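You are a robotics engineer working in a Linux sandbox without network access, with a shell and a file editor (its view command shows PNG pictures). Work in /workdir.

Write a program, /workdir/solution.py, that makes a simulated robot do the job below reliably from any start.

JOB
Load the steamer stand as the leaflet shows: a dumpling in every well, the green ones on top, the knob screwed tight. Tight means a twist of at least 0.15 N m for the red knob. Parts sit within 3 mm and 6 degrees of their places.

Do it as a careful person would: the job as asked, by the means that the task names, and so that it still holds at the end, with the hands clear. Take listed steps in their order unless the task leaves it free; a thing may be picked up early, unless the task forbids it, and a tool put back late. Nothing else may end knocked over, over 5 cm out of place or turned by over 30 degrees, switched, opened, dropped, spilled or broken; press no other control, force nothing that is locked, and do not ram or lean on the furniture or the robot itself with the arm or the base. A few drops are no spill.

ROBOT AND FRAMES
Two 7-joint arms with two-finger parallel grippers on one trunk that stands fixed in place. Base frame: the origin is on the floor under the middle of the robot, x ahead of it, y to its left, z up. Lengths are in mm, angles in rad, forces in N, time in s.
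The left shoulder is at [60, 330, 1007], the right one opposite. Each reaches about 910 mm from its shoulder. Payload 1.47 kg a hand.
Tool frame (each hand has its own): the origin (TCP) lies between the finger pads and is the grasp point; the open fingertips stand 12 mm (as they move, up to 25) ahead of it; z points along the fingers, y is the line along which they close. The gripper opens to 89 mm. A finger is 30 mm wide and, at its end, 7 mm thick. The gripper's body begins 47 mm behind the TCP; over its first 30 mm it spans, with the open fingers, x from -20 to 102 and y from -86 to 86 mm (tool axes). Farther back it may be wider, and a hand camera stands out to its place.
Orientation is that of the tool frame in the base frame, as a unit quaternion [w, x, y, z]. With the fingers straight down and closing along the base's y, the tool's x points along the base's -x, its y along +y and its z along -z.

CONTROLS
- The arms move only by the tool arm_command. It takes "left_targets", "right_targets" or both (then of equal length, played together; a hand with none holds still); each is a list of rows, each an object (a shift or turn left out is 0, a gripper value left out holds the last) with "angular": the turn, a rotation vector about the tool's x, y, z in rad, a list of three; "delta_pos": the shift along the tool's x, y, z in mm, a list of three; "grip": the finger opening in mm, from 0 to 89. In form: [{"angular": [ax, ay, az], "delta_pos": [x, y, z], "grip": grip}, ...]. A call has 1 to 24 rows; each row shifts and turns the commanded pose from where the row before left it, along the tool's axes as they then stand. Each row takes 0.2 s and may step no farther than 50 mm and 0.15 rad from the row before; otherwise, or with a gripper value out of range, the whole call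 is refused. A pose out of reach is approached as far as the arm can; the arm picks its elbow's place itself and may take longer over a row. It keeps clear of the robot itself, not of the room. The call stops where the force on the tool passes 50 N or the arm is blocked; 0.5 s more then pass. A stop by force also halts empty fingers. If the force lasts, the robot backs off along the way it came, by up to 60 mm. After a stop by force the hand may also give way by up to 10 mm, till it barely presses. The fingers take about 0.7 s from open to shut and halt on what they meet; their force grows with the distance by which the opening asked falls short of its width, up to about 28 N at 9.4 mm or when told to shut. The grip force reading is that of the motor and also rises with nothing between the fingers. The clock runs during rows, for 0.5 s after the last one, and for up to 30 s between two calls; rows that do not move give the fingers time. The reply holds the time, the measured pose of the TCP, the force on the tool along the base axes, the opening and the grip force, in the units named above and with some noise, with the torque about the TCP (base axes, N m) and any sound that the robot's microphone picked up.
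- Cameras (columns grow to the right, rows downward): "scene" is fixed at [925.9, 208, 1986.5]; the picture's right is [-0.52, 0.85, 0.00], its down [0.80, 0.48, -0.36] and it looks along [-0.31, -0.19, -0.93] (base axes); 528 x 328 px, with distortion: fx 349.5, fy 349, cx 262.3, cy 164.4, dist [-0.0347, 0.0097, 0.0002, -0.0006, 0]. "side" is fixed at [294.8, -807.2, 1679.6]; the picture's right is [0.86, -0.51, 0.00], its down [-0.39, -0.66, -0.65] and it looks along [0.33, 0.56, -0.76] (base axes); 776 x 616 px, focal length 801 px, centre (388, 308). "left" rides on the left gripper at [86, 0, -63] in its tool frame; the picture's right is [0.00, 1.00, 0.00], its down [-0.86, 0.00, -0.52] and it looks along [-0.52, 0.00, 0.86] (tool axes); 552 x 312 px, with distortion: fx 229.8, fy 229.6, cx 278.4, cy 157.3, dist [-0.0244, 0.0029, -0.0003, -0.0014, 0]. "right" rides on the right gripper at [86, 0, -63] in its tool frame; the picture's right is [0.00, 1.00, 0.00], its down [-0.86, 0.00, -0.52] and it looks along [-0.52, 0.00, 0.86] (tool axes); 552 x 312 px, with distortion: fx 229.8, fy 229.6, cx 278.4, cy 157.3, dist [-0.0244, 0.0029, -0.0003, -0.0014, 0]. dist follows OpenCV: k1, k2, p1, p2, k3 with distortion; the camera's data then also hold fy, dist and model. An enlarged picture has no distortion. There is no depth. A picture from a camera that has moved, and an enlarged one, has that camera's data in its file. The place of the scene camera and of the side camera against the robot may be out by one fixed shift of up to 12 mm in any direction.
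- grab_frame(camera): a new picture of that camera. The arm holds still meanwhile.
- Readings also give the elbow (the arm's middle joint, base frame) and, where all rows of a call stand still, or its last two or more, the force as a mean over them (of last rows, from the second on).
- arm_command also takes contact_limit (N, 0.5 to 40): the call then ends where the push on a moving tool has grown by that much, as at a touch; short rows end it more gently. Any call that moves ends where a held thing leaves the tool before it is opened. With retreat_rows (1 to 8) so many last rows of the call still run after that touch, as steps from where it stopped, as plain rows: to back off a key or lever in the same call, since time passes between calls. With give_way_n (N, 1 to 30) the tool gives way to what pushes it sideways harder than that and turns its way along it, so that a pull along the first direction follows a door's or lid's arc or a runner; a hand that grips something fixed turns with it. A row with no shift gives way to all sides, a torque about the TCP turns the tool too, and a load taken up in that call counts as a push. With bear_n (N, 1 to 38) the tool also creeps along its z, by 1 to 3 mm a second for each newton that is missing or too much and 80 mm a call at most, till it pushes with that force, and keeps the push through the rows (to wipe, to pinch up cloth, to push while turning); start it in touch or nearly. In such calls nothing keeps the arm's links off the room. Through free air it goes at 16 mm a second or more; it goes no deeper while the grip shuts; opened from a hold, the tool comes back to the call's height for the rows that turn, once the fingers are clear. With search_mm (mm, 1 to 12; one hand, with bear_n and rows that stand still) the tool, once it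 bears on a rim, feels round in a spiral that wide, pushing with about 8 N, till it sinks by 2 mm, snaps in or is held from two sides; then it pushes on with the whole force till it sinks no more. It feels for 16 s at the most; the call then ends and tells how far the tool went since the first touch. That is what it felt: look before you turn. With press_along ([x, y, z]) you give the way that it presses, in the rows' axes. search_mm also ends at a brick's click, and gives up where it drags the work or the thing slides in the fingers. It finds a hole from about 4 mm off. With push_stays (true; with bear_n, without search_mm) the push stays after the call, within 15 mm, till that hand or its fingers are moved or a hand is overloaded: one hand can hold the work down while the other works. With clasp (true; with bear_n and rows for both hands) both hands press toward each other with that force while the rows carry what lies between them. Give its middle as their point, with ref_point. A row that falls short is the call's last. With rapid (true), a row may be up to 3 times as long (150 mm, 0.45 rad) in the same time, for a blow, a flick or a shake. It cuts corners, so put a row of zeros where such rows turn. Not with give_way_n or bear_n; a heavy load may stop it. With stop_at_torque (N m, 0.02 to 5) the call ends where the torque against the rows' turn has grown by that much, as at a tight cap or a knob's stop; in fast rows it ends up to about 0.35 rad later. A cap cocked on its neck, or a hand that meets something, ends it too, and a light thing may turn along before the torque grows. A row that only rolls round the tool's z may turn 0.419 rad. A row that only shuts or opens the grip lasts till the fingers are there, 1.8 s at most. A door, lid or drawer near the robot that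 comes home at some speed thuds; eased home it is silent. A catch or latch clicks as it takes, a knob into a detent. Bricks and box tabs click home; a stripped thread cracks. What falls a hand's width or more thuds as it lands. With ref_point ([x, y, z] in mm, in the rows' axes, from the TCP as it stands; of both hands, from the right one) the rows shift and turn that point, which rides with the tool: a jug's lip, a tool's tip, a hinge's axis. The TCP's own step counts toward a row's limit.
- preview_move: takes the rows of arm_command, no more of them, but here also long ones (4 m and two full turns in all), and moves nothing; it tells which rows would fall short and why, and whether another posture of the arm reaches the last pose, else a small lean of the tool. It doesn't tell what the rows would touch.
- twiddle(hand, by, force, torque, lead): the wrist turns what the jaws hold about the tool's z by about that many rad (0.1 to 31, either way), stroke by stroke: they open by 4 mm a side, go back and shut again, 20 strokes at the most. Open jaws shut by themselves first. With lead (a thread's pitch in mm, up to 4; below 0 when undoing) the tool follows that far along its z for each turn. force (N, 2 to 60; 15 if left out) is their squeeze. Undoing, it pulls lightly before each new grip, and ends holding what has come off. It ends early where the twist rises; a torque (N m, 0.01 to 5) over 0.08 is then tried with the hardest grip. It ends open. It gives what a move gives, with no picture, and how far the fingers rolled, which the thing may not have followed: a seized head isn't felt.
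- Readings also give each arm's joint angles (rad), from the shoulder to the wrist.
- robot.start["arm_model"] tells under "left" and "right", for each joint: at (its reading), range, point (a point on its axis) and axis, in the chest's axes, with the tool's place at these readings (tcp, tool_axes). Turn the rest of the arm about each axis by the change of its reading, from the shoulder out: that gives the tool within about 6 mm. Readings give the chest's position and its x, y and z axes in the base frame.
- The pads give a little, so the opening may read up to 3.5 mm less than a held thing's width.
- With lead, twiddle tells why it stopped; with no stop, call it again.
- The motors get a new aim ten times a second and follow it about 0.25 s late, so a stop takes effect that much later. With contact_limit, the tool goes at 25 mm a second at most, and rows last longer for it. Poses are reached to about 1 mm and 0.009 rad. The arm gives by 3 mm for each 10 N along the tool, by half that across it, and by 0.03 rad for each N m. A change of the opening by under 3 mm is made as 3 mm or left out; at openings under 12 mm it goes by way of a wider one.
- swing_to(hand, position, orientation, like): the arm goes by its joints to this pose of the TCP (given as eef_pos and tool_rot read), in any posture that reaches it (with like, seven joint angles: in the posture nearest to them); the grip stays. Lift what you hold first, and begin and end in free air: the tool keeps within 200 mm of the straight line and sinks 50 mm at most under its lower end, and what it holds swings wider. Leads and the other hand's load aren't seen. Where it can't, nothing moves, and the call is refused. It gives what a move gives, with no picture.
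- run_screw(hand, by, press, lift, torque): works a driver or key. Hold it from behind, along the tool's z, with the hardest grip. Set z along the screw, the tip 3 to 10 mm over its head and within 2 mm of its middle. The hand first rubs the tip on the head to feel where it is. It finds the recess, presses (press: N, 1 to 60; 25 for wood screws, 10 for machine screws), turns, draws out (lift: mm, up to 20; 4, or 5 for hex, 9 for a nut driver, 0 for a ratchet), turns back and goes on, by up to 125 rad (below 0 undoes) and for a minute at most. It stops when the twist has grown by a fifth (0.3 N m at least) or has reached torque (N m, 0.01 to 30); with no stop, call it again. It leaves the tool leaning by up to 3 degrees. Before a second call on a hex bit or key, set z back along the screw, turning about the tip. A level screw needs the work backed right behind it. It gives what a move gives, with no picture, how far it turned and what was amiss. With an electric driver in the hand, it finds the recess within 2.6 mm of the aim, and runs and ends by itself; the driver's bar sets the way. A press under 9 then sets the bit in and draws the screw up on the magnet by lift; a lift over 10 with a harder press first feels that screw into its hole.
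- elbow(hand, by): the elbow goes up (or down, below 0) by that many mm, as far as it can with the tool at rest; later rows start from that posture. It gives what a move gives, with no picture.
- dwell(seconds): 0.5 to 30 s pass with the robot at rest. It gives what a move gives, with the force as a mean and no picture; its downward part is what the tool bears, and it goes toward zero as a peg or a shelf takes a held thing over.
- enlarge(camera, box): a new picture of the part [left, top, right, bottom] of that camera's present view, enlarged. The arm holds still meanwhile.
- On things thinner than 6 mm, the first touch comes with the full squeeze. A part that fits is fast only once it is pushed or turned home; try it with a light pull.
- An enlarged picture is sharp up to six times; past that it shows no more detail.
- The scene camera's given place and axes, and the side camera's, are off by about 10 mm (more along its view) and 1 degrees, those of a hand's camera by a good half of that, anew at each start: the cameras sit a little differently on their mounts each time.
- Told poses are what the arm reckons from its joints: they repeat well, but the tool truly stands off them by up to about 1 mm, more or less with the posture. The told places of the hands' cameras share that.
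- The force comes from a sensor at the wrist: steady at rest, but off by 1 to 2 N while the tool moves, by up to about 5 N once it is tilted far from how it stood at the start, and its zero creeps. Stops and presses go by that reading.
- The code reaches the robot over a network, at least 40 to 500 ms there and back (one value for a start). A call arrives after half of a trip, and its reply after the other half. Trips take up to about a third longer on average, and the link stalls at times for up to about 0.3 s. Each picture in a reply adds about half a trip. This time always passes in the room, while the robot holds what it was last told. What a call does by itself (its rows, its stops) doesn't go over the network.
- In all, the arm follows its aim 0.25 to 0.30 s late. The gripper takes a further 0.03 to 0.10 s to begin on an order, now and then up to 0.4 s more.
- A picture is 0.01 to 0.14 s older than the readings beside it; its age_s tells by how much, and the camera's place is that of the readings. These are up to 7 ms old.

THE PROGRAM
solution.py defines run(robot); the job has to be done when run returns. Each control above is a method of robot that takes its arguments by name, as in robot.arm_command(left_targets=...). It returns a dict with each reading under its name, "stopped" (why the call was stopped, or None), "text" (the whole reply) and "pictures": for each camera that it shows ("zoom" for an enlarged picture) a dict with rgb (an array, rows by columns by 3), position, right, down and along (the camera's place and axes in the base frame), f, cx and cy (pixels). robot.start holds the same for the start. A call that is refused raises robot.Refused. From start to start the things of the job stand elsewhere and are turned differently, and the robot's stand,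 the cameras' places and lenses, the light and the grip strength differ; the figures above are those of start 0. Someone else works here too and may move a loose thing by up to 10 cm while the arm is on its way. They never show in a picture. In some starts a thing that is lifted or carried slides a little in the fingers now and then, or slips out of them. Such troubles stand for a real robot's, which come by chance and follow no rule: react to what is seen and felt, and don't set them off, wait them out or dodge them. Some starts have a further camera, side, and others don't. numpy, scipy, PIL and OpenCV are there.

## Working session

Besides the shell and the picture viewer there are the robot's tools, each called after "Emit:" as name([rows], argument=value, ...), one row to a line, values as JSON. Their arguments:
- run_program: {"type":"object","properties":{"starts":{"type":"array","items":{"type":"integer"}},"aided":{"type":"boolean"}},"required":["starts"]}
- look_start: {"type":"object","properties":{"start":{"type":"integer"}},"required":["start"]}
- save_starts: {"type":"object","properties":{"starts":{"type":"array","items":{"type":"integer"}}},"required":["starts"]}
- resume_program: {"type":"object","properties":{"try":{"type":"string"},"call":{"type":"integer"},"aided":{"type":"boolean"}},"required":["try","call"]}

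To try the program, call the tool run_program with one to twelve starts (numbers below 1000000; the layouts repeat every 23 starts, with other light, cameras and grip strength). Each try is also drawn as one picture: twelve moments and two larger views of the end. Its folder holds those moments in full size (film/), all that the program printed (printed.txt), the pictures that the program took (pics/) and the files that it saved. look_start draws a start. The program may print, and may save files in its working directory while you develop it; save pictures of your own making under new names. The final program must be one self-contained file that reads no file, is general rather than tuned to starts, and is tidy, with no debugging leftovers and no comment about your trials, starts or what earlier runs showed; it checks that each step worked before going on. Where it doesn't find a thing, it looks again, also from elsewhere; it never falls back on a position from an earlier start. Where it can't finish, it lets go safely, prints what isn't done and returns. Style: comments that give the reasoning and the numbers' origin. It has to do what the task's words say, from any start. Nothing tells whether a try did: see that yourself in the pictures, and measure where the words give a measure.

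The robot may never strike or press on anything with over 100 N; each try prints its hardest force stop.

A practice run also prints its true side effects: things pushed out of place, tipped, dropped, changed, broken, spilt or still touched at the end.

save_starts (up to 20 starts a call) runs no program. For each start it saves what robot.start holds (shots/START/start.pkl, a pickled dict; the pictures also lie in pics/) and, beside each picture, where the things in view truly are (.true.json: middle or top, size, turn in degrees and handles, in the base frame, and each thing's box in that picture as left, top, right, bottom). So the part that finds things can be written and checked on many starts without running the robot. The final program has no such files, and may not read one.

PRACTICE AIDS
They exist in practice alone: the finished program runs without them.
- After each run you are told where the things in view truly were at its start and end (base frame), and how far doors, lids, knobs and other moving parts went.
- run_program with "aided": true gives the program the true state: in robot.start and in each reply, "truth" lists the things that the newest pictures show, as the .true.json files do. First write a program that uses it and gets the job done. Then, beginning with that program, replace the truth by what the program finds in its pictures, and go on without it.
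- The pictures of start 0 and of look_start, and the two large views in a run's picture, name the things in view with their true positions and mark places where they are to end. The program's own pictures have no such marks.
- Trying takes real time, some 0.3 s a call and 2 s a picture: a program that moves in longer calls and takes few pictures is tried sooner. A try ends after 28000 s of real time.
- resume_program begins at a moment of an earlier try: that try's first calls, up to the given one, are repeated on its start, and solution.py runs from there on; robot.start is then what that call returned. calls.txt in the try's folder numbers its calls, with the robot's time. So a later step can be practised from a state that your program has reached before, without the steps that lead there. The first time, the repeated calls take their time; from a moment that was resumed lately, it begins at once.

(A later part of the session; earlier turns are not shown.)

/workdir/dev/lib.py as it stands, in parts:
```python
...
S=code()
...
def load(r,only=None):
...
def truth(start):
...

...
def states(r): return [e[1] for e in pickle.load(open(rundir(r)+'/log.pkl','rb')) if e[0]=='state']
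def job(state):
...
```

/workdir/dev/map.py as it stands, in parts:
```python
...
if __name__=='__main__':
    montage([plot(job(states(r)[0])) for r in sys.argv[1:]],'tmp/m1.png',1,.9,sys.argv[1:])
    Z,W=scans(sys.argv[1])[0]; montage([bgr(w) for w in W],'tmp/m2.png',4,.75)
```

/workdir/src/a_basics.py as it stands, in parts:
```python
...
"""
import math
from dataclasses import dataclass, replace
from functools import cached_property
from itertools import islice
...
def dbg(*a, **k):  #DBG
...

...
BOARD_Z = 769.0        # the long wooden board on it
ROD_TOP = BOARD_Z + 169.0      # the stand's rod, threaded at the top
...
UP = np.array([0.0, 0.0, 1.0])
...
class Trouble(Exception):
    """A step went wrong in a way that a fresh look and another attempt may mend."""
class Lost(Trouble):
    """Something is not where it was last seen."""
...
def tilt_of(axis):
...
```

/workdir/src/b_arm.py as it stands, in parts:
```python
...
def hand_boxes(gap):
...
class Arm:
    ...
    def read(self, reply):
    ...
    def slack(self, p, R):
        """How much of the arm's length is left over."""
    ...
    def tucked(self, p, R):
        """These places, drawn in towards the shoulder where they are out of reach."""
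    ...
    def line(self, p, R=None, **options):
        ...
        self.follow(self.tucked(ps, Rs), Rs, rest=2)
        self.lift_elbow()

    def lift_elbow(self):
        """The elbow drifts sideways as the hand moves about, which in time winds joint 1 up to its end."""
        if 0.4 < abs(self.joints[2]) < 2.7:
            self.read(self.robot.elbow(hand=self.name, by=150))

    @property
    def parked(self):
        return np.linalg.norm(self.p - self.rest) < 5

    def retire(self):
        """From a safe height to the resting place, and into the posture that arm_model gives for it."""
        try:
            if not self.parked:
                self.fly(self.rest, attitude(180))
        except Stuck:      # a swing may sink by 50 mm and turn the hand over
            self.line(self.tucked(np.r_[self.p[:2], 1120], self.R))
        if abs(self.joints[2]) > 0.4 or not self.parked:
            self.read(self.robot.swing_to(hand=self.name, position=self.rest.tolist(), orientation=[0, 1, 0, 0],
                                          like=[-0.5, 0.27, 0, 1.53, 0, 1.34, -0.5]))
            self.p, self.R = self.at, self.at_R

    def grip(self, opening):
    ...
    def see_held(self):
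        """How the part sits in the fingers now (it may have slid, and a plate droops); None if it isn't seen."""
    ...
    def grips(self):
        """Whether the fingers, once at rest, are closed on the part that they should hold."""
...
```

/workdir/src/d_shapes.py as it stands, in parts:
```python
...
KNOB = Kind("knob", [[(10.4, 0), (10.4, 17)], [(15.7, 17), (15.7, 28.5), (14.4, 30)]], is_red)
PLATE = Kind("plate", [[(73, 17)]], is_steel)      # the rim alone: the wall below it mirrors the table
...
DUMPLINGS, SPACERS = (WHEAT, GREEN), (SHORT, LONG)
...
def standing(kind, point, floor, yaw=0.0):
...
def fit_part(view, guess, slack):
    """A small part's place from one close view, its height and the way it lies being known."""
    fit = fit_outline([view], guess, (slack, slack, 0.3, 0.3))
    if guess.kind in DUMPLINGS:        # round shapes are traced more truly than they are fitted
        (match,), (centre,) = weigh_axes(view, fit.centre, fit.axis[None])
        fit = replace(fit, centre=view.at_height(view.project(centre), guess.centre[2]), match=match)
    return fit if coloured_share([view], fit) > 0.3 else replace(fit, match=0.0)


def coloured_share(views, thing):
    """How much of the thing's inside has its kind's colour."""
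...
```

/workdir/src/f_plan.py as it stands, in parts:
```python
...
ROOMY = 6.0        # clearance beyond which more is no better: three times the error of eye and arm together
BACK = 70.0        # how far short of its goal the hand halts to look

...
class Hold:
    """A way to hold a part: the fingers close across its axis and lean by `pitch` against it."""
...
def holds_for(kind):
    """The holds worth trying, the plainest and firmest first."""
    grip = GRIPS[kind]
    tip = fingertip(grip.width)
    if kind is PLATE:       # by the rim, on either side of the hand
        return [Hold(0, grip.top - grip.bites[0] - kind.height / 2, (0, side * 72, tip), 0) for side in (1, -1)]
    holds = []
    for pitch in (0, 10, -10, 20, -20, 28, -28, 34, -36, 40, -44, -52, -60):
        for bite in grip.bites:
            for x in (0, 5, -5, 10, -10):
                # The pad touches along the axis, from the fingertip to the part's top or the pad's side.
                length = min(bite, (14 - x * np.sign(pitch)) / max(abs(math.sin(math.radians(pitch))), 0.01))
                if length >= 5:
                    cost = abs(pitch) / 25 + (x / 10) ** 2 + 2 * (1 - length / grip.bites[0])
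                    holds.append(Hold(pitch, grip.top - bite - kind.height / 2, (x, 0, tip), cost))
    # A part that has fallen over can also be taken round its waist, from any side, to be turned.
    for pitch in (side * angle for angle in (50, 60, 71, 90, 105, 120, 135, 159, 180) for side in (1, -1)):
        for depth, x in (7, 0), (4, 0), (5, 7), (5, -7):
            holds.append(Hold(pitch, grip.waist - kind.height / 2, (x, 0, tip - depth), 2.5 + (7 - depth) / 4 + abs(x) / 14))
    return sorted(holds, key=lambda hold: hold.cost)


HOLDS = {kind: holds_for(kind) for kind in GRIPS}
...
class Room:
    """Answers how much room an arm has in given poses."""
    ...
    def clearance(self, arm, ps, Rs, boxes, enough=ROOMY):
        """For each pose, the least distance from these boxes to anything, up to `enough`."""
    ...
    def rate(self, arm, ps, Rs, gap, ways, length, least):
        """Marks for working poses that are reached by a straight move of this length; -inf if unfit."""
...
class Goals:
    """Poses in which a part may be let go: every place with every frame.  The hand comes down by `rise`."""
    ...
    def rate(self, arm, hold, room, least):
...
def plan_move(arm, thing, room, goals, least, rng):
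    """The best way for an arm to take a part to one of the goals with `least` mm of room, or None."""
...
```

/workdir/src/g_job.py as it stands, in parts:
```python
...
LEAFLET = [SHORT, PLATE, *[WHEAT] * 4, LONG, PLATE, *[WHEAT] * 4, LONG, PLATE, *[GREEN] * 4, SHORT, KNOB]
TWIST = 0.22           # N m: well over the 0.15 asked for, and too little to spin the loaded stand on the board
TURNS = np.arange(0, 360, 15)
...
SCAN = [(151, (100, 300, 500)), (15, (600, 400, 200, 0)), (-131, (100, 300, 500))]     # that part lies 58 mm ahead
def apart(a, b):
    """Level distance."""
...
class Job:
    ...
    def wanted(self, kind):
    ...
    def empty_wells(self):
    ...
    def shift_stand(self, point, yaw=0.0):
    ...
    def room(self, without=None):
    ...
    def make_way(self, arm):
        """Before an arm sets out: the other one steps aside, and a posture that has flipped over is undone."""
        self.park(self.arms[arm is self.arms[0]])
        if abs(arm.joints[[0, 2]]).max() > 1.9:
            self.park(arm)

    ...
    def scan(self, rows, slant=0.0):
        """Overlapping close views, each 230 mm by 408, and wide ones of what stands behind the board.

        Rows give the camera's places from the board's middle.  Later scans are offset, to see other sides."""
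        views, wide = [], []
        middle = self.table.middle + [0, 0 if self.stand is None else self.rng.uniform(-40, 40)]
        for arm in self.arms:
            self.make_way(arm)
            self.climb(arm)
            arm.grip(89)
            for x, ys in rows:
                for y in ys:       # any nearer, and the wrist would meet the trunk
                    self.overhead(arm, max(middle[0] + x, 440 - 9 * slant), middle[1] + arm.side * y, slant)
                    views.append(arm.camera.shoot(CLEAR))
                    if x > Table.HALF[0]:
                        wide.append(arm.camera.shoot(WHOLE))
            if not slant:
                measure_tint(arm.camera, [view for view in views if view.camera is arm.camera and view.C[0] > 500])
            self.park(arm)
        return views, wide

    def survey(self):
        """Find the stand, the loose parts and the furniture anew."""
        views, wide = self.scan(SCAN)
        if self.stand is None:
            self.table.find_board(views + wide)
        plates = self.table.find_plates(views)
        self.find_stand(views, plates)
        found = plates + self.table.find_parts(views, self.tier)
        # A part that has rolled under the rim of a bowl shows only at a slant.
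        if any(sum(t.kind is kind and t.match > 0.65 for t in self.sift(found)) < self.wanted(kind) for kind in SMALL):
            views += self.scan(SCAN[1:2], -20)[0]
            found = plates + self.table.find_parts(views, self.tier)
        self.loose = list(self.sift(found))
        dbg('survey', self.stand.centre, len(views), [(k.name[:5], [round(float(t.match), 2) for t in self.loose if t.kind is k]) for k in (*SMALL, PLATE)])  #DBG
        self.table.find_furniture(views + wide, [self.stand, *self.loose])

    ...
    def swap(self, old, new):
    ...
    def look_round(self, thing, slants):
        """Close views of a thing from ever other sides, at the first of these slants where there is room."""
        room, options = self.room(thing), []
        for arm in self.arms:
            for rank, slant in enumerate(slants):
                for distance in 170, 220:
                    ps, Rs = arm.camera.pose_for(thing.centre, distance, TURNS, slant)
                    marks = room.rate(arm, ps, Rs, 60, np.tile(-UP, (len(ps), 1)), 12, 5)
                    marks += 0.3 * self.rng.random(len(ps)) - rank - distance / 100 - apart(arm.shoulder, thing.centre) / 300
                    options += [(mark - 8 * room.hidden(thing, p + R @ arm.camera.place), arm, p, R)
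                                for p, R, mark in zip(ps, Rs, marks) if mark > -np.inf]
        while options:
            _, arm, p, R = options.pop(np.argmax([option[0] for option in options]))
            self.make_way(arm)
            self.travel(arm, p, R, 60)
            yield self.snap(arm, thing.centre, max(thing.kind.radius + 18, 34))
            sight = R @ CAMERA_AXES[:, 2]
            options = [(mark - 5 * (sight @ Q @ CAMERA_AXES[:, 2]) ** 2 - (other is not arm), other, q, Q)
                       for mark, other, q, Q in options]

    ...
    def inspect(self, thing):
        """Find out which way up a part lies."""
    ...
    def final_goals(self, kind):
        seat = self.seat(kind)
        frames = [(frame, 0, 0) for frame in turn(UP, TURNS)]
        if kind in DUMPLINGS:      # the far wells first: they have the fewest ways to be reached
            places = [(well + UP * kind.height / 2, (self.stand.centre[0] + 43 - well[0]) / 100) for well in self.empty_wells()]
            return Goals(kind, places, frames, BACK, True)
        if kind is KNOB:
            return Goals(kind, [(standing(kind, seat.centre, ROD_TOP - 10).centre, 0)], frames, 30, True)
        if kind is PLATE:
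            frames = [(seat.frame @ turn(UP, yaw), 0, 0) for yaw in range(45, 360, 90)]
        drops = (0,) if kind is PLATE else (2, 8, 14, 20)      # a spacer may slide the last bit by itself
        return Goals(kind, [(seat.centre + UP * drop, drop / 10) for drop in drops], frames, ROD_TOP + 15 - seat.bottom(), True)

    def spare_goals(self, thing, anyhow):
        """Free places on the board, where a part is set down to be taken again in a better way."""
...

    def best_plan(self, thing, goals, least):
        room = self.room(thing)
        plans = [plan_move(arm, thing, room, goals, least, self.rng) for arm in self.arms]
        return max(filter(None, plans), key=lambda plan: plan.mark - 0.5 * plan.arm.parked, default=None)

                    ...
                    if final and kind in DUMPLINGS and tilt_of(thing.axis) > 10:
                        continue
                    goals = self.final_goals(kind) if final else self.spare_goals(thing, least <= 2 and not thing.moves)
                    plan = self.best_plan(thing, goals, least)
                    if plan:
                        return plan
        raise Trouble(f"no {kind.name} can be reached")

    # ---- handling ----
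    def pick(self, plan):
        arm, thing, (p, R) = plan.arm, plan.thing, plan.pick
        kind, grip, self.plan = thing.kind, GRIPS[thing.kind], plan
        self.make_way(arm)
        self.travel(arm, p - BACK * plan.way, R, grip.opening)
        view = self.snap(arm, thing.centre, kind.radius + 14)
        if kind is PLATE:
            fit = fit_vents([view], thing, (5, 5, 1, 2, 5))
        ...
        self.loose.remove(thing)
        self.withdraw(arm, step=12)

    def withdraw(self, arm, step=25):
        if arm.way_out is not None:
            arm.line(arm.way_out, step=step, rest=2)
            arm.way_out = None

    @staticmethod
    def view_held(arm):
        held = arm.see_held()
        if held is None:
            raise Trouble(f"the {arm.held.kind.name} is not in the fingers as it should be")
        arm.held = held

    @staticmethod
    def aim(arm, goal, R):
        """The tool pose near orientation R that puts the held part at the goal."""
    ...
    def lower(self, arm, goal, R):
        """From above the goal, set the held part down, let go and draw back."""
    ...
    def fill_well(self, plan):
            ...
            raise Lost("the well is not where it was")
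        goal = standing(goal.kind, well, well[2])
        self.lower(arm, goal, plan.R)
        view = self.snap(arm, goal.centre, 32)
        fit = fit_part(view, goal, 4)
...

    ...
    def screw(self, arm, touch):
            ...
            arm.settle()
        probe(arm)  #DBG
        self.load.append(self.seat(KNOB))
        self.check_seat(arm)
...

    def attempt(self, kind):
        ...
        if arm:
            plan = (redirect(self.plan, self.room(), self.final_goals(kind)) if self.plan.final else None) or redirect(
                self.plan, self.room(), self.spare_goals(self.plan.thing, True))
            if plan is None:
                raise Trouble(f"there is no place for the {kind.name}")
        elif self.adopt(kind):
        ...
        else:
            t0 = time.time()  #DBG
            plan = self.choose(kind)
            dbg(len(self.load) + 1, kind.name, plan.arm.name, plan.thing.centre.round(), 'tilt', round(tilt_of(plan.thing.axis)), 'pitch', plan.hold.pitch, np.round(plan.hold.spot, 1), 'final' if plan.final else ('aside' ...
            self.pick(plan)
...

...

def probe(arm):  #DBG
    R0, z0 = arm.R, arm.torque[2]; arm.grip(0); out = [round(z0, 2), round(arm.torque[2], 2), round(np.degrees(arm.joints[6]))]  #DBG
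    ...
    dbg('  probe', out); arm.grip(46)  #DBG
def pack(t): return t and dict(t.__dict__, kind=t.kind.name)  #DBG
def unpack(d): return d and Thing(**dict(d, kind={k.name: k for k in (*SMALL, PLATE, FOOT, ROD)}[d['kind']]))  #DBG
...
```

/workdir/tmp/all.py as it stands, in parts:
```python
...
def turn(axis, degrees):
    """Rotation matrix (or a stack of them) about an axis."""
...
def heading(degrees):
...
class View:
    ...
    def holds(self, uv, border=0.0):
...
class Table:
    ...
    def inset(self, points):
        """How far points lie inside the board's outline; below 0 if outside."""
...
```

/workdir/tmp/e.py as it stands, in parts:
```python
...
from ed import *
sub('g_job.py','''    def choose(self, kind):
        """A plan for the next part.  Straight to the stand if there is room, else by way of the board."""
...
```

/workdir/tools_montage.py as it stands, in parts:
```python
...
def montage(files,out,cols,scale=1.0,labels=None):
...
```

```bash
cd /workdir && cat > dev/w1.py <<'E'
from lib import *
st=[s for s in states('031_start3') if len(s['load'])==2][0]
for xy in (678,90),(678,40),(678,-10),(678,-60),(700,30):
    j=job(st); j.loose=[]; j.shift_stand(np.r_[xy,0.]); room=j.room()
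    well=max(j.empty_wells(),key=lambda w:min(S.apart(w,a.shoulder) for a in j.arms))
    for tilt,drop in (6,2),(10,3),(10,7):
        Y=np.arange(0,360,10); D=np.arange(0,360,45)
        F=[(S.turn(S.heading(d),tilt)@f,0,0) for d in D for f in S.turn(S.UP,Y)]
        g=S.Goals(S.WHEAT,[(well+S.UP*(14.5+drop),0)],F,70,True)
        res=[]
        for arm in j.arms:
            for h in S.HOLDS[S.WHEAT]:
                if abs(h.pitch)>44 or h.height>-6: continue
                ps,Rs,m=g.rate(arm,h,room,2); i=m.argmax()
                if m[i]>-99: res.append((round(m[i]-h.cost,1),arm.name[0],h.pitch,int(h.spot[0]),int(D[i//36]),int(Y[i%36]),round(min(room.clearance(arm,ps[i:i+1]+S.UP*b,Rs[i:i+1],S.hand_boxes(46))[0] for b in(0,12,36,60)),1),round(float(arm.slack(ps[i],Rs[i])))))
        res.sort(reverse=True); print(xy,well[:2].round(),tilt,drop,len(res),str(res[:3]).replace('np.float64',''))
E
time python3 dev/w1.py
```

```text
(678, 90) [708.  58.] 6 2 3 [((-5.8), 'l', -10, -10, 270, 280, (2.6), 22), ((-6.4), 'r', 20, 10, 270, 100, (2.2), 16), ((-6.4), 'r', -20, -10, 270, 280, (2.2), 16)]
(678, 90) [708.  58.] 10 3 17 [((-4.6), 'r', -10, -10, 315, 280, (3.6), 21), ((-4.6), 'l', -10, -5, 270, 280, (2.7), 35), ((-4.7), 'r', -10, -5, 270, 280, (2.7), 19)]
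(678, 90) [708.  58.] 10 7 62 [((-1.2), 'l', -10, -5, 270, 270, (5.8), 41), ((-1.4), 'r', -10, -5, 270, 270, (5.8), 25), ((-1.7), 'r', -10, 0, 270, 280, (5.5), 21)]
(678, 40) [708.   8.] 6 2 11 [((-3.9), 'r', -10, -10, 315, 290, (4.3), 20), ((-4.5), 'r', 0, 0, 315, 320, (2.5), 16), ((-4.6), 'r', 0, -5, 315, 320, (2.6), 18)]
(678, 40) [708.   8.] 10 3 24 [((-2.2), 'r', 0, 0, 315, 310, (4.3), 34), ((-2.4), 'r', 0, -5, 315, 310, (4.3), 35), ((-3.2), 'r', 0, 10, 0, 150, (4.7), 16)]
(678, 40) [708.   8.] 10 7 57 [((-0.6), 'r', 0, 0, 315, 310, (5.8), 33), ((-0.9), 'r', -10, -5, 270, 270, (5.8), 49), ((-1.1), 'r', -10, 0, 270, 280, (5.5), 44)]
(678, -10) [708.  19.] 6 2 14 [((-2.9), 'l', 0, -5, 180, 30, (4.4), 16), ((-3.3), 'l', -10, -5, 225, 50, (4.2), 16), ((-3.6), 'l', -10, -10, 225, 60, (4.5), 24)]
(678, -10) [708.  19.] 10 3 22 [((-1.8), 'l', 0, -5, 180, 50, (5.2), 22), ((-2.3), 'l', 0, -10, 180, 70, (5.5), 20), ((-3.0), 'l', -10, -10, 180, 70, (5.2), 22)]
(678, -10) [708.  19.] 10 7 35 [((-0.6), 'l', -10, -5, 270, 80, (6.0), 54), ((-0.7), 'l', -10, 0, 270, 60, (6.0), 39), ((-1.0), 'l', 0, -5, 180, 50, (6.0), 22)]
(678, -60) [708. -31.] 6 2 9 [((-5.7), 'l', -10, -10, 225, 80, (2.6), 17), ((-5.8), 'l', 20, 10, 225, 260, (2.6), 28), ((-5.8), 'l', -20, -10, 225, 80, (2.6), 28)]
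(678, -60) [708. -31.] 10 3 15 [((-4.1), 'l', 0, 0, 225, 40, (2.6), 23), ((-4.2), 'l', -10, -5, 225, 60, (3.2), 20), ((-4.4), 'l', 0, -5, 225, 50, (2.5), 24)]
(678, -60) [708. -31.] 10 7 51 [((-1.1), 'l', -10, -5, 270, 80, (6.0), 32), ((-1.3), 'l', -10, 0, 270, 60, (6.0), 17), ((-1.7), 'r', -10, -5, 270, 80, (6.0), 22)]
(700, 30) [730.  -2.] 6 2 2 [((-6.3), 'r', 20, 10, 270, 100, (2.2), 19), ((-6.3), 'r', -20, -10, 270, 280, (2.2), 19)]
(700, 30) [730.  -2.] 10 3 16 [((-2.5), 'r', 0, 0, 315, 310, (4.3), 18), ((-2.8), 'r', 0, -5, 315, 310, (4.3), 20), ((-4.4), 'r', -10, -10, 315, 280, (3.6), 27)]
(700, 30) [730.  -2.] 10 7 34 [((-1.0), 'r', 0, 0, 315, 310, (5.8), 18), ((-1.2), 'r', -10, -5, 270, 270, (5.8), 33), ((-1.5), 'r', -10, 0, 270, 280, (5.5), 28)]
real	0m20.621s
user	0m17.681s
sys	0m3.063s
```

```bash
cd /workdir && python3 - <<'E'
import sys; sys.path.insert(0,'dev')
from lib import *
L=pickle.load(open('runs/031_start5/log.pkl','rb')); P=[e[1] for e in L if e[0]=='pic']
for e in P[-14:]: print(e['hand'],e['clock'],e['by'][-22:],e['at'],e['joints'])
st=pickle.load(open('shots/0/start.pkl','rb')); print(st['arm_model']['right']['range'])
for s in states('031_start5')[-3:]: print(s['arms'][1][0]['joints'],s['arms'][1][0]['R'].ravel())
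print(open('runs/031_start5/calls.txt').read().split('\n')[-40:-20])
# where did the dumplings go?
for r in '031_start5','031_start18','031_start12':
    L=pickle.load(open('runs/'+r+'/log.pkl','rb')); T0=[np.array(t['centre']) for t in truth(int(r.split('t')[-1]))]; seen=[]; clock=0
    for e in L:
        if e[0]=='pic': clock=max(clock,e[1]['clock']); by=e[1]['by']
        if e[0]=='truth' and clock<480:
            for t in e[1]:
                c=np.array(t['centre'])
                if c[2]<790 and min(np.linalg.norm(c-q) for q in T0+seen)>8: seen.append(c); print(r,clock,by,t['name'],c,t['tilt'])
E
grep -v "lead\|settle" runs/031_start7/dbg.txt | tail -32 | cut -c1-250 | head -24; grep -B7 "Step 13" runs/031_start8/dbg.txt | cut -c1-250; grep -A8 "Step 13" runs/031_start8/dbg.txt | tail -8| cut -c1-250
```

```text
right 1278.3 recover/survey/scan [ 577.  -391.8 1006. ] [-0.62 -0.19  0.48  2.33  0.34  0.47 -0.39]
right 1282.2 recover/survey/scan [ 576.1 -191.4 1005.7] [ 0.03 -0.12  0.26  2.27 -0.26  0.49  0.49]
right 1285.3 recover/survey/scan [ 575.9    8.5 1005.2] [ 0.25  0.22  0.45  1.84 -0.64  0.76  1.06]
right 1287.2 recover/survey/scan [ 430.6  -92.  1005.9] [ 0.28 -0.43  0.38  2.5  -0.29  0.63  0.86]
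right 1289.2 recover/survey/scan [ 430.3 -291.8 1006.1] [ 0.26 -0.76 -0.13  2.77 -0.28  0.61  0.32]
right 1292.6 recover/survey/scan [ 430.9 -491.7 1006.7] [-0.27 -0.59 -0.22  2.64  0.21  0.6  -0.63]
left 1302.9 recover/survey/scan [ 616.5  619.6 1011.7] [-0.36  0.14 -0.18  2.02  1.24  0.46 -1.54]
left 1305.0 recover/survey/scan [ 616.2  419.3 1011.9] [-0.11 -0.06  0.06  2.3   1.29  0.04 -1.31]
left 1308.6 recover/survey/scan [ 616.2  219.9 1012. ] [-1.09 -0.22  1.22  2.41 -0.43 -0.08  0.67]
left 1311.9 recover/survey/scan [ 615.9   19.6 1012.9] [-1.56 -0.33  2.03  2.03 -0.75  0.25  1.27]
right 1321.2 recover/survey/scan [ 614.  -581.8  997.3] [-0.39  0.1  -0.07  2.1   1.32  0.36 -1.6 ]
right 1323.3 recover/survey/scan [ 614.1 -382.1  996.6] [-0.12 -0.04  0.18  2.29  1.49 -0.04 -1.45]
right 1326.8 recover/survey/scan [ 613.4 -182.3  996.5] [-0.06  0.2   0.67  2.06  1.69 -0.55 -1.42]
right 1329.9 recover/survey/scan [613.6  18.1 996.6] [ 0.48  0.69  0.6   1.36  1.77 -0.99 -1.56]
[[-3.05433, 3.05433], [-2.02458, 2.05949], [-3.05433, 3.05433], [-0.05236, 3.15905], [-3.05433, 3.05433], [-1.65806, 3.10669], [-3.05433, 3.05433]]
[ 0.24  0.42  0.24  1.4  -0.1   1.33 -0.3 ] [ 0.71  0.71  0.    0.71 -0.71  0.    0.    0.   -1.  ]
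[ 0.38  0.52  0.18  1.24 -0.09  1.39  1.33] [ 0.71 -0.71  0.   -0.71 -0.71 -0.    0.    0.   -1.  ]
[ 0.5   0.77 -0.09  0.84  0.07  1.53 -0.35] [ 0.71  0.71  0.    0.71 -0.71  0.    0.    0.   -1.  ]
['950 1312.0 s enlarge', '951 1315.4 s arm_command', '952 1316.8 s elbow', '953 1318.3 s swing_to', '954 1319.1 s arm_command', '955 1321.2 s arm_command', '956 1321.3 s enlarge', '957 1323.3 s arm_command', '958 1323.4 s enlarge', '959 1325.9 s arm_command', '960 1326.8 s elbow', '961 1326.9 s enlarge', '962 1328.9 s arm_command', '963 1329.9 s elbow', '964 1329.9 s enlarge', '965 1333.0 s arm_command', '966 1333.7 s arm_command', '967 1334.5 s arm_command', '968 1335.4 s arm_command', '969 1336.2 s arm_command']
031_start5 196.1 pick/snap/shoot_at wheat dumpling [ 673. -165.  783.] 0
031_start18 314.9 pick/snap/shoot_at wheat dumpling [ 682. -132.  783.] 0
031_start12 229.5 fill_well/snap/shoot_at wheat dumpling [ 530. -209.  783.] 0
  hover [-0.24 -0.16  0.  ] 0.78 <[-0.52 -0.39  0.5 ] 0 -1.0>
  grip 34.6 2.9 err [ 0.81 -0.18  0.5 ]
  held [ 4.96  0.03 18.24] moved [ 0.02  0.03 -0.17] turn [-0.59  0.2  -0.  ] 0.84 34.6 <[0.21 0.3  0.24] 0 59.0>
  well [599.63  68.96 898.01] [ 0.61 -0.6 ] 6
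  lowered [-0.11  0.07  1.05] [0.1 0.3 0.4]
  placed [ 0.21 -0.09  0.  ] 0.77 <[-0.17 -0.14 -0.49] 0 59.0>
19 short spacer left [510. 219. 780.] tilt 0 pitch 0 [ 0.  0. 25.] final mark -0.9 clock 847.1 plan 0.4
  hover [0.29 0.67 0.01] 0.97 <[-0.17 -0.07  0.01] 0 -95.0>
  grip 18.9 27.6 err [0.17 0.37 0.49]
  rim [-0.05  0.81  0.03] 0.69 <[ 0.32  0.89 -0.47] 0 90.0>
  rod [-0.58 -0.77  0.  ] 0.72 [628.73  39.13 923.  ]
  held [-0.04  0.15 23.79] moved [-0.03  0.15 -0.7 ] turn [ 0.34 -0.06  0.  ] 0.95 18.9 <[-0.72  0.35  0.51] 0 -111.0>
  enter [0. 0.] True [ -0.12   0.13 -10.09] [ 0.8 -0.9 -0.3]
  down [-0.02  0.03  1.81] [ 0.9 -1.1 -0.2]
  seated [-0.24 -0.29  1.13] 0.85 tilt 0.0 yaw 44.9 <[-0.51 -0.17 -0.37] 0 -117.0>
  inspect knob [829.62  64.26 774.  ] tilt 0 0 match nan 0.0 
!!! Step 20: a knob is not where it was.
survey [629.34  39.17 775.  ] 20 [('wheat', []), ('green', []), ('short', []), ('long ', []), ('knob', [0.66]), ('plate', [])]
  inspect knob [829.14  64.18 774.  ] tilt 0 0 match nan 0.0 
!!! Step 20: a knob is not where it was.
survey [629.39  39.22 775.  ] 28 [('wheat', []), ('green', []), ('short', []), ('long ', []), ('knob', [0.37]), ('plate', [])]
  inspect knob [829.37  64.04 773.87] tilt 70 176 match 0.9 0.91 
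!!! Step 20: no knob can be reached.
!!! Step 20: no knob can be reached.
     poses 0.22 [(0.88, 90, 7, 756.8), (0.52, 59, -19, 751.8), (0.45, 114, 24, 751.2), (0.31, 66, -98, 740.7)]
  inspect long spacer [ 764.88 -143.55  768.95] tilt 90 7 match 0.88 0.68 <[-1.12  0.45 -0.05] 90 97.0>
13 long spacer right [ 765. -144.  769.] tilt 90 pitch -105 [-7.  0. 20.] ('aside', array([525.,  50., 779.]), 90) mark -14.8 clock 571.8 plan 27.8
  hover [ 0.71  0.41 -0.02] 0.95 <[-0.41  0.86 -0.07] 90 97.0>
   settle [-1.34 -0.78 -0.24] [-0.44  0.22  0.16] 
   !! right stopped in row 5 (right hand): the force on the tool changed by as much as was asked; the commanded pose now l [] [ 766.5 -136.7  812.8] [ 0.4 -0.5  0.2]
   !! right stopped in row 4 (right hand): the force on the tool changed by as much as was asked; the commanded pose now l [] [ 767.  -137.2  812.9] [ 0.5 -0.5  0.8]
!!! Step 13: the fingers met something on the way to the long spacer.
--
  inspect long spacer [ 764.68 -143.57  768.95] tilt 90 7 match 0.89 0.66 <[-1.32  0.43 -0.05] 90 97.0>
13 long spacer right [ 765. -144.  769.] tilt 90 pitch -105 [-7.  0. 20.] ('aside', array([525.,  50., 779.]), 90) mark -15.5 clock 603.8 plan 23.5
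  hover [ 1.24  0.54 -0.03] 0.93 <[-0.08  0.97 -0.09] 90 97.0>
   settle [-0.21 -0.63 -0.2 ] 
   !! right stopped in row 8 (right hand): the force on the tool changed by as much as was asked; the commanded pose now l [] [ 762.3 -133.9  805.8] [ 0.3 -0.4 -0.4]
   !! right stopped in row 7 (right hand): the force on the tool changed by as much as was asked; the commanded pose now l [] [ 764.3 -135.4  798.9] [ 0.4 -0.5 -0.6]
   !! right stopped in row 5 (right hand): the force on the tool changed by as much as was asked; the commanded pose now l [] [ 764.1 -135.3  798.4] [ 0.4 -0.6 -0.6]
!!! Step 13: the fingers met something on the way to the long spacer.
     poses 0.15 [(0.95, 90, 7, 756.9), (0.67, 81, 1, 754.7), (0.52, 106, 16, 754.9), (0.42, 34, -91, 743.6)]
  inspect long spacer [ 764.92 -143.35  768.84] tilt 90 7 match 0.95 0.85 <[-1.08  0.65 -0.16] 90 97.0>
13 long spacer right [ 765. -143.  769.] tilt 90 pitch -105 [-7.  0. 20.] ('aside', array([525.,  50., 779.]), 90) mark -15.7 clock 639.5 plan 21.3
  hover [ 0.79  0.44 -0.04] 0.92 <[-0.29  1.09 -0.19] 90 97.0>
   settle [-0.55 -0.53  0.09] [-0.55 -0.43  0.39] [0.35 0.37 0.29] 
   !! right stopped in row 13 (right hand): the force on the tool changed by as much as was asked; the commanded pose now  [] [ 767.3 -136.7  790.5] [ 0.4 -0.6  0. ]
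   !! right stopped in row 2 (right hand): the force on the tool changed by as much as was asked; the commanded pose now l [] [ 765.8 -136.7  790.5] [-0.2 -0.7  0.7]
  grip 18.7 27.6 err [-0.54  1.1   4.48]
```

```bash
cd /workdir && cat dev/map.py | head -30; python3 - <<'E'
import sys; sys.path.insert(0,'dev')
from lib import *
ims=[]
for s in 7,8,19,5:
    f=f'shots/{s}/pics/000_side.png'
    if os.path.exists(f): ims.append(cv2.resize(cv2.imread(f)[130:430,200:600],None,fx=1.6,fy=1.6,interpolation=cv2.INTER_CUBIC))
    else: ims.append(cv2.resize(cv2.imread(f.replace('side','scene'))[60:260,130:397],(640,480),interpolation=cv2.INTER_CUBIC))
montage(ims,'tmp/m1.png',2,1,['7','8','19','5'])
E
```

```text
from lib import *
def plot(j,k=1):
    F=j.table.furniture
    im=np.zeros((600,1600,3),np.uint8); px=lambda p:(int(800-p[1]),int(1000-p[0]))
    cm=cv2.applyColorMap(np.arange(256,dtype=np.uint8)[:,None],cv2.COLORMAP_JET)[:,0]
    for b in F[np.argsort(F[:,2])]: cv2.circle(im,px(b),2 if b[2]<807 else 4,cm[int(min(255,(b[2]-759)))].tolist(),-1)
    for b in j.table.rim: cv2.circle(im,px(b),1,(0,80,160),-1)
    for p in j.loose+[j.stand]: cv2.circle(im,px(p.centre),int(p.kind.radius),(255,255,255),1)
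    return im
if __name__=='__main__':
    montage([plot(job(states(r)[0])) for r in sys.argv[1:]],'tmp/m1.png',1,.9,sys.argv[1:])
    Z,W=scans(sys.argv[1])[0]; montage([bgr(w) for w in W],'tmp/m2.png',4,.75)
```

View /workdir/tmp/m1.png

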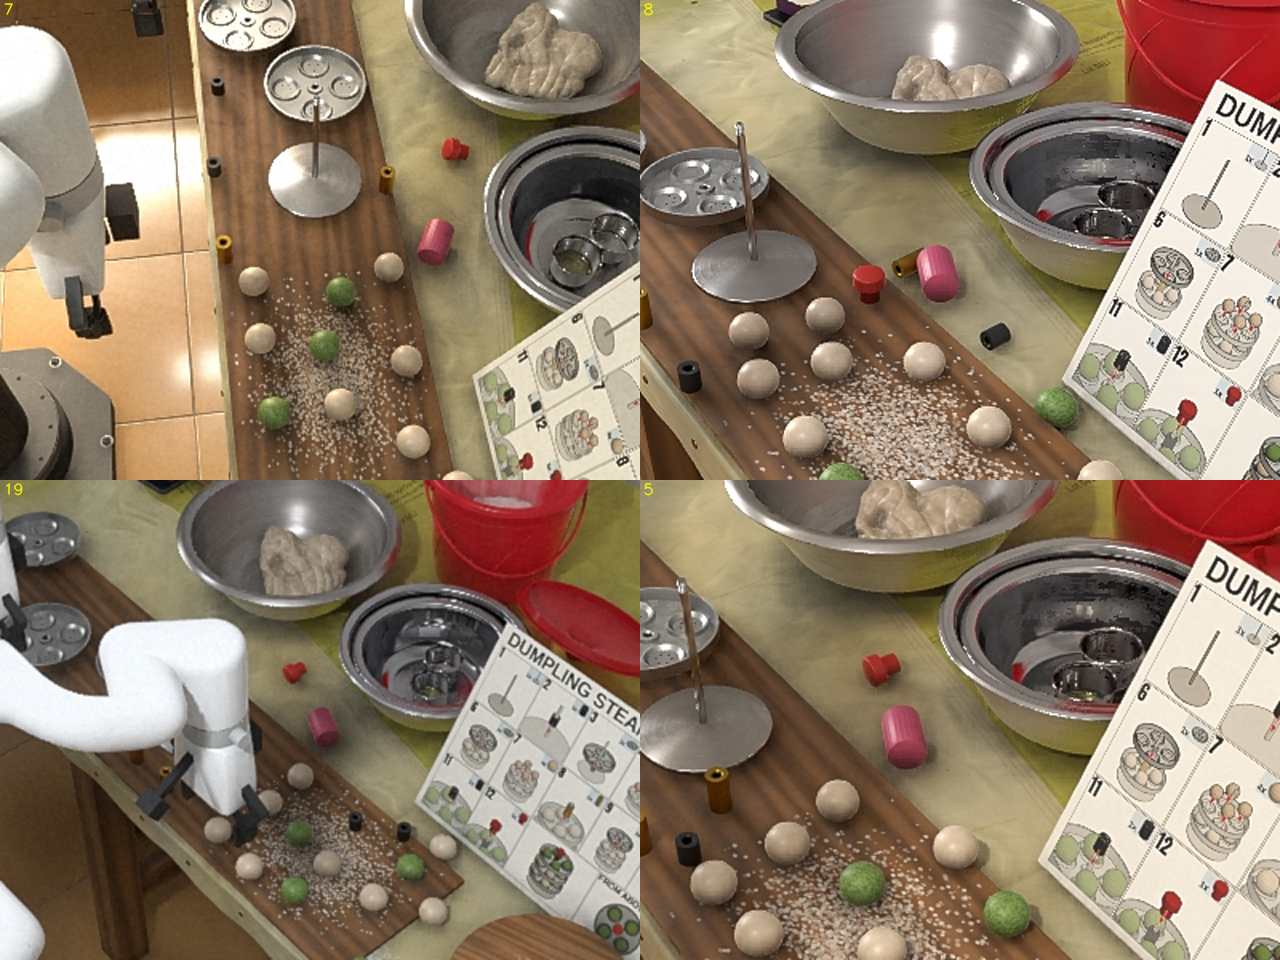

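```bash
cd /workdir && python3 - <<'E'
import sys; sys.path.insert(0,'dev'); from ed import *
sub('a_basics.py','import math\n','import math\nfrom contextlib import suppress\n')
# 1
cut('g_job.py','        if kind in DUMPLINGS:      # the far wells first','        if kind is KNOB:\n            return Goals','''        if kind in DUMPLINGS:      # the farthest well first: it has the fewest ways to be reached
            well = max(self.empty_wells(), key=lambda well: min(apart(well, arm.shoulder) for arm in self.arms))
            # Where the hand can't get past the rod, the dumpling may lean towards the robot and drop the last bit.
            poses = [(np.eye(3), 0, 0), (np.eye(3), 4, 1.5)] + [
                (turn(heading(pivot), 10), drop, 1 + drop / 4) for pivot in (225, 270, 315) for drop in (3, 7)]
            frames = [(lean @ frame, drop, cost) for lean, drop, cost in poses for frame in turn(UP, np.arange(0, 360, 10))]
            return Goals(kind, [(well + UP * kind.height / 2, 0)], frames, BACK, True)
''')
sub('g_job.py','''        goal = standing(goal.kind, well, well[2])
        self.lower(arm, goal, plan.R)
''','''        self.lower(arm, replace(goal, centre=np.r_[well[:2], goal.centre[2]]), plan.R)
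        goal = standing(goal.kind, well, well[2])
''')
# 2, 3
cut('g_job.py','    def best_plan(self','    # ---- handling ----','''    def best_plan(self, thing, goals, least, room=None):
        room = room or self.room(thing)
        plans = [plan_move(arm, thing, room, goals, least, self.rng) for arm in self.arms]
        return max(filter(None, plans), key=lambda plan: plan.mark - 0.5 * plan.arm.parked, default=None)

    def stock(self, kind):
        """As many loose parts of a kind as are still wanted, the surest first."""
        return sorted((t for t in self.loose if t.kind is kind), key=lambda t: -t.match - t.sure)[:self.wanted(kind)]

    def choose(self, kind):
        """A plan for the next part.  Straight to the stand if there is room, else by way of the board."""
        things = self.stock(kind)
        if not things:
            raise Lost(f"no {kind.name} is to be seen")
        # First whatever lies on the stand, then the nearest, which makes room round the stand.
        things.sort(key=lambda t: (t.misses, t.centre[2] < BOARD_Z + 30, not t.sure, apart(t.centre, self.stand.centre)))
        for least in CLEARANCES:
            for final in True, False:
                for i, thing in enumerate(things):
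                    ready = [t for t in things if t.sure and tilt_of(t.axis) < 10]
                    if not final and any(t.moves > 1 for t in ready) and least > CLEARANCES[-1]:
                        break        # one stands in the open already, so it is the goal that is tight
                    if not thing.sure:
                        if ready and final:
                            continue
                        thing = things[i] = self.inspect(thing)
                    # Only a dumpling that has been seen to stand goes into a well.
                    if final and kind in DUMPLINGS and tilt_of(thing.axis) > 10:
                        continue
                    goals = self.final_goals(kind) if final else self.spare_goals(thing, least <= 2 and not thing.moves)
                    if plan := self.best_plan(thing, goals, least):
                        return plan
        raise Trouble(f"no {kind.name} can be reached")

    def forestall(self):
        """A plan to fetch a part that the loaded stand would put out of reach, or None if there is no such part."""
        tower = Room(self.table, [self.stand] + [standing(PLATE, self.stand.centre, z) for z in np.arange(800, ROD_TOP - 17, 23)])
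        for thing in (t for kind in SMALL for t in self.stock(kind)):
            if not thing.moves and thing.misses < 2 and apart(thing.centre, self.stand.centre + [150, 0, 0]) < 230:
                thing = thing if thing.sure or self.table.inset(thing.centre) > 0 else self.inspect(thing)
                if not self.best_plan(thing, self.spare_goals(thing, True), 2, tower):
                    thing = thing if thing.sure else self.inspect(thing)
                    for least in CLEARANCES:
                        if plan := self.best_plan(thing, self.spare_goals(thing, least <= 2), least):
                            return plan
        return None

''')
sub('f_plan.py','''BACK = 70.0 ''','''CLEARANCES = (4, 2, 0.5, -1.5)      # what is settled for, in turn; the hand's model is 1.5 mm oversize
BACK = 70.0 ''')
sub('g_job.py','''            plan = self.choose(kind)
            dbg(len(self.load) + 1, kind.name,''','''            # With the first plate on, the stand is still low and there is room on the board.
            plan = len(self.load) == 2 and self.forestall() or self.choose(kind)
            dbg(len(self.load) + 1, plan.thing.kind.name,''',
"""'final' if plan.final else (""","""('final', round(plan.goal.centre[2], 1), round(tilt_of(plan.goal.axis))) if plan.final else (""",
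'''raise Trouble(f"there is no place for the {kind.name}")''','''raise Trouble(f"there is no place for the {arm.held.kind.name}")''')
# 4
sub('g_job.py','self.scan(SCAN[1:2], -20)[0]','self.scan([(70, (400, 200, 0))], -8)[0]','440 - 9 * slant','440')
# 5
sub('b_arm.py','''            self.line(self.tucked(np.r_[self.p[:2], 1120], self.R))
        if abs(self.joints[2]) > 0.4 or not self.parked:''','''            with suppress(Stuck):
                self.line(self.tucked(np.r_[self.p[:2], 1120], self.R))
        if abs(self.joints[2]) > 0.4 or self.flipped or not self.parked:''',
'''    def retire(self):''','''    @property
    def flipped(self):
        """Whether the shoulder or the wrist has turned over, or a joint is near the end of its range."""
        return abs(self.joints[[0, 2, 4]]).max() > 1.9 or self.joints[5] < 0 or abs(self.joints[6]) > 3

    def retire(self):''')
sub('g_job.py','''        if abs(arm.joints[[0, 2]]).max() > 1.9:''','''        if arm.flipped:''',
'''        if arm:
            plan = (redirect''','''        if arm:
            self.make_way(arm)
            plan = (redirect''')
# 6
sub('d_shapes.py','''    return fit if coloured_share([view], fit) > 0.3 else replace(fit, match=0.0)''','''    # A spacer mirrors what is round it, so its outline alone may have to do.
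    return fit if coloured_share([view], fit) > 0.3 or fit.kind in SPACERS and fit.match > 0.6 else replace(fit, match=0.0)''')
# 7
sub('f_plan.py','''            holds.append(Hold(pitch, grip.waist - kind.height / 2, (x, 0, tip - depth), 2.5 + (7 - depth) / 4 + abs(x) / 14))
''','''            holds.append(Hold(pitch, grip.waist - kind.height / 2, (x, 0, tip - depth), 2.5 + (7 - depth) / 4 + abs(x) / 14))
            if kind in SPACERS and x * pitch < 0 and abs(pitch) < 140:      # or by one end, if the other is hemmed in
                holds.append(Hold(pitch, kind.height / 2 - 5, (x, 0, tip - depth), 4))
''')
# 8
cut('g_job.py','        held = arm.see_held()\n        if held is None:','    @staticmethod\n    def aim','''        held = arm.see_held()
        # Against flour a dumpling may not stand out; where it lands is checked in any case.
        if held is None and not (arm.held.kind in DUMPLINGS and arm.grips()):
            raise Trouble(f"the {arm.held.kind.name} is not in the fingers as it should be")
        arm.held = held or arm.held

''')
# 9
sub('g_job.py','for distance in 170, 220:','for distance in 170, 220, 280:','''        while options:
''','''        if not options:
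            raise Trouble(f"there is no room to look at the {thing.kind.name}")
        while options:
''')
sub('g_job.py','        probe(arm)  #DBG\n','','TWIST = 0.22           # N m: well over the 0.15 asked for, and too little to spin the loaded stand on the board','TWIST = 0.2            # N m: midway between the 0.15 asked for and the 0.25 at which the loaded stand turns along')
cut('g_job.py','def probe(arm)','def pack(t)','')
E
cat > dev/w2.py <<'E'
from lib import *
import time
# which way round is the end hold?
for h in S.HOLDS[S.LONG]:
    if h.cost==4 and abs(h.pitch)==90:
        p,R=h.poses(np.zeros(3),np.eye(3)); print(h.pitch,h.spot,'ends in tool',R.T@(S.UP*19-p),R.T@(-S.UP*19-p))
def show(p,t0): print('  ',p and (p.thing.kind.name,p.arm.name,p.thing.centre.round(),p.hold.pitch,p.hold.height,np.round(p.hold.spot),p.final,p.goal.centre.round(),round(S.tilt_of(p.goal.axis)),round(p.mark,1)),round(time.time()-t0,1))
for r in '031_start3','031_start4':
    j=job([s for s in states(r) if len(s['load'])==2][0]); j.inspect=lambda t:j.swap(t,S.replace(t,sure=True))
    t0=time.time(); show(j.forestall(),t0)
    for k in range(4):
        t0=time.time(); p=j.choose(S.WHEAT); show(p,t0); j.loose.remove(p.thing); j.load.append(S.standing(S.WHEAT,p.goal.centre,806.5))
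j=job([s for s in states('031_start7') if len(s['load'])==2][0]); k=[t for t in job(states('031_start7')[-1]).loose if t.kind is S.KNOB][0]
j.loose=[t for t in j.loose if t.kind is not S.KNOB]+[k]; j.inspect=lambda t:j.swap(t,S.replace(t,sure=True)); t0=time.time(); show(j.forestall(),t0)
j=job([s for s in states('031_start8') if len(s['load'])==12][1]); j.inspect=lambda t:j.swap(t,S.replace(t,sure=True,misses=0)); t0=time.time(); show(j.choose(S.LONG),t0)
E
python3 dev/w2.py 2>&1 | sed 's/np.float64//g'
```

```text
90 (-7, 0, 19.999636362434252) ends in tool [-12.   0.  20.] [26.  0. 20.]
-90 (7, 0, 19.999636362434252) ends in tool [12.  0. 20.] [-26.   0.  20.]
   None 0.9
   ('wheat dumpling', 'left', array([661., -97., 784.]), -10, (-4.5), array([ 0.,  0., 24.]), True, array([708.,  56., 828.]), 10, (-4.4)) 3.7
   ('wheat dumpling', 'left', array([ 728., -169.,  783.]), -36, (-4.5), array([-10.,   0.,  24.]), True, array([708., 117., 828.]), 10, (-6.2)) 2.7
   ('wheat dumpling', 'left', array([ 560., -170.,  784.]), -10, (-4.5), array([-5.,  0., 24.]), True, array([647.,  56., 822.]), 0, (-1.3)) 1.8
   ('wheat dumpling', 'right', array([561., -96., 785.]), -135, (-2.0), array([ 0.,  0., 20.]), False, array([ 585., -100.,  789.]), 71, (-8.0)) 1.1
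   None 2.3
   ('wheat dumpling', 'right', array([608., -79., 784.]), -10, (-6.5), array([-5.,  0., 24.]), True, array([708.,   9., 828.]), 10, (-3.7)) 4.7
   ('wheat dumpling', 'left', array([549., -58., 784.]), -10, (-6.5), array([ 0.,  0., 24.]), True, array([708.,  70., 828.]), 10, (-3.2)) 4.6
   ('wheat dumpling', 'right', array([ 667., -138.,  784.]), -10, (-4.5), array([-5.,  0., 24.]), True, array([647.,   9., 822.]), 0, (-1.2)) 2.5
   ('wheat dumpling', 'left', array([ 572., -135.,  784.]), -10, (-4.5), array([-5.,  0., 24.]), True, array([647.,  70., 822.]), 0, (-1.2)) 2.4
   ('knob', 'left', array([829.,  64., 774.]), 28, (5.5), array([-10.,   0.,  25.]), False, array([525., 140., 784.]), 0, (-4.6)) 8.8
   ('long spacer', 'right', array([ 766., -143.,  769.]), -105, (0.0), array([-7.,  0., 20.]), False, array([525.,  50., 779.]), 90, (-14.7)) 8.9
```

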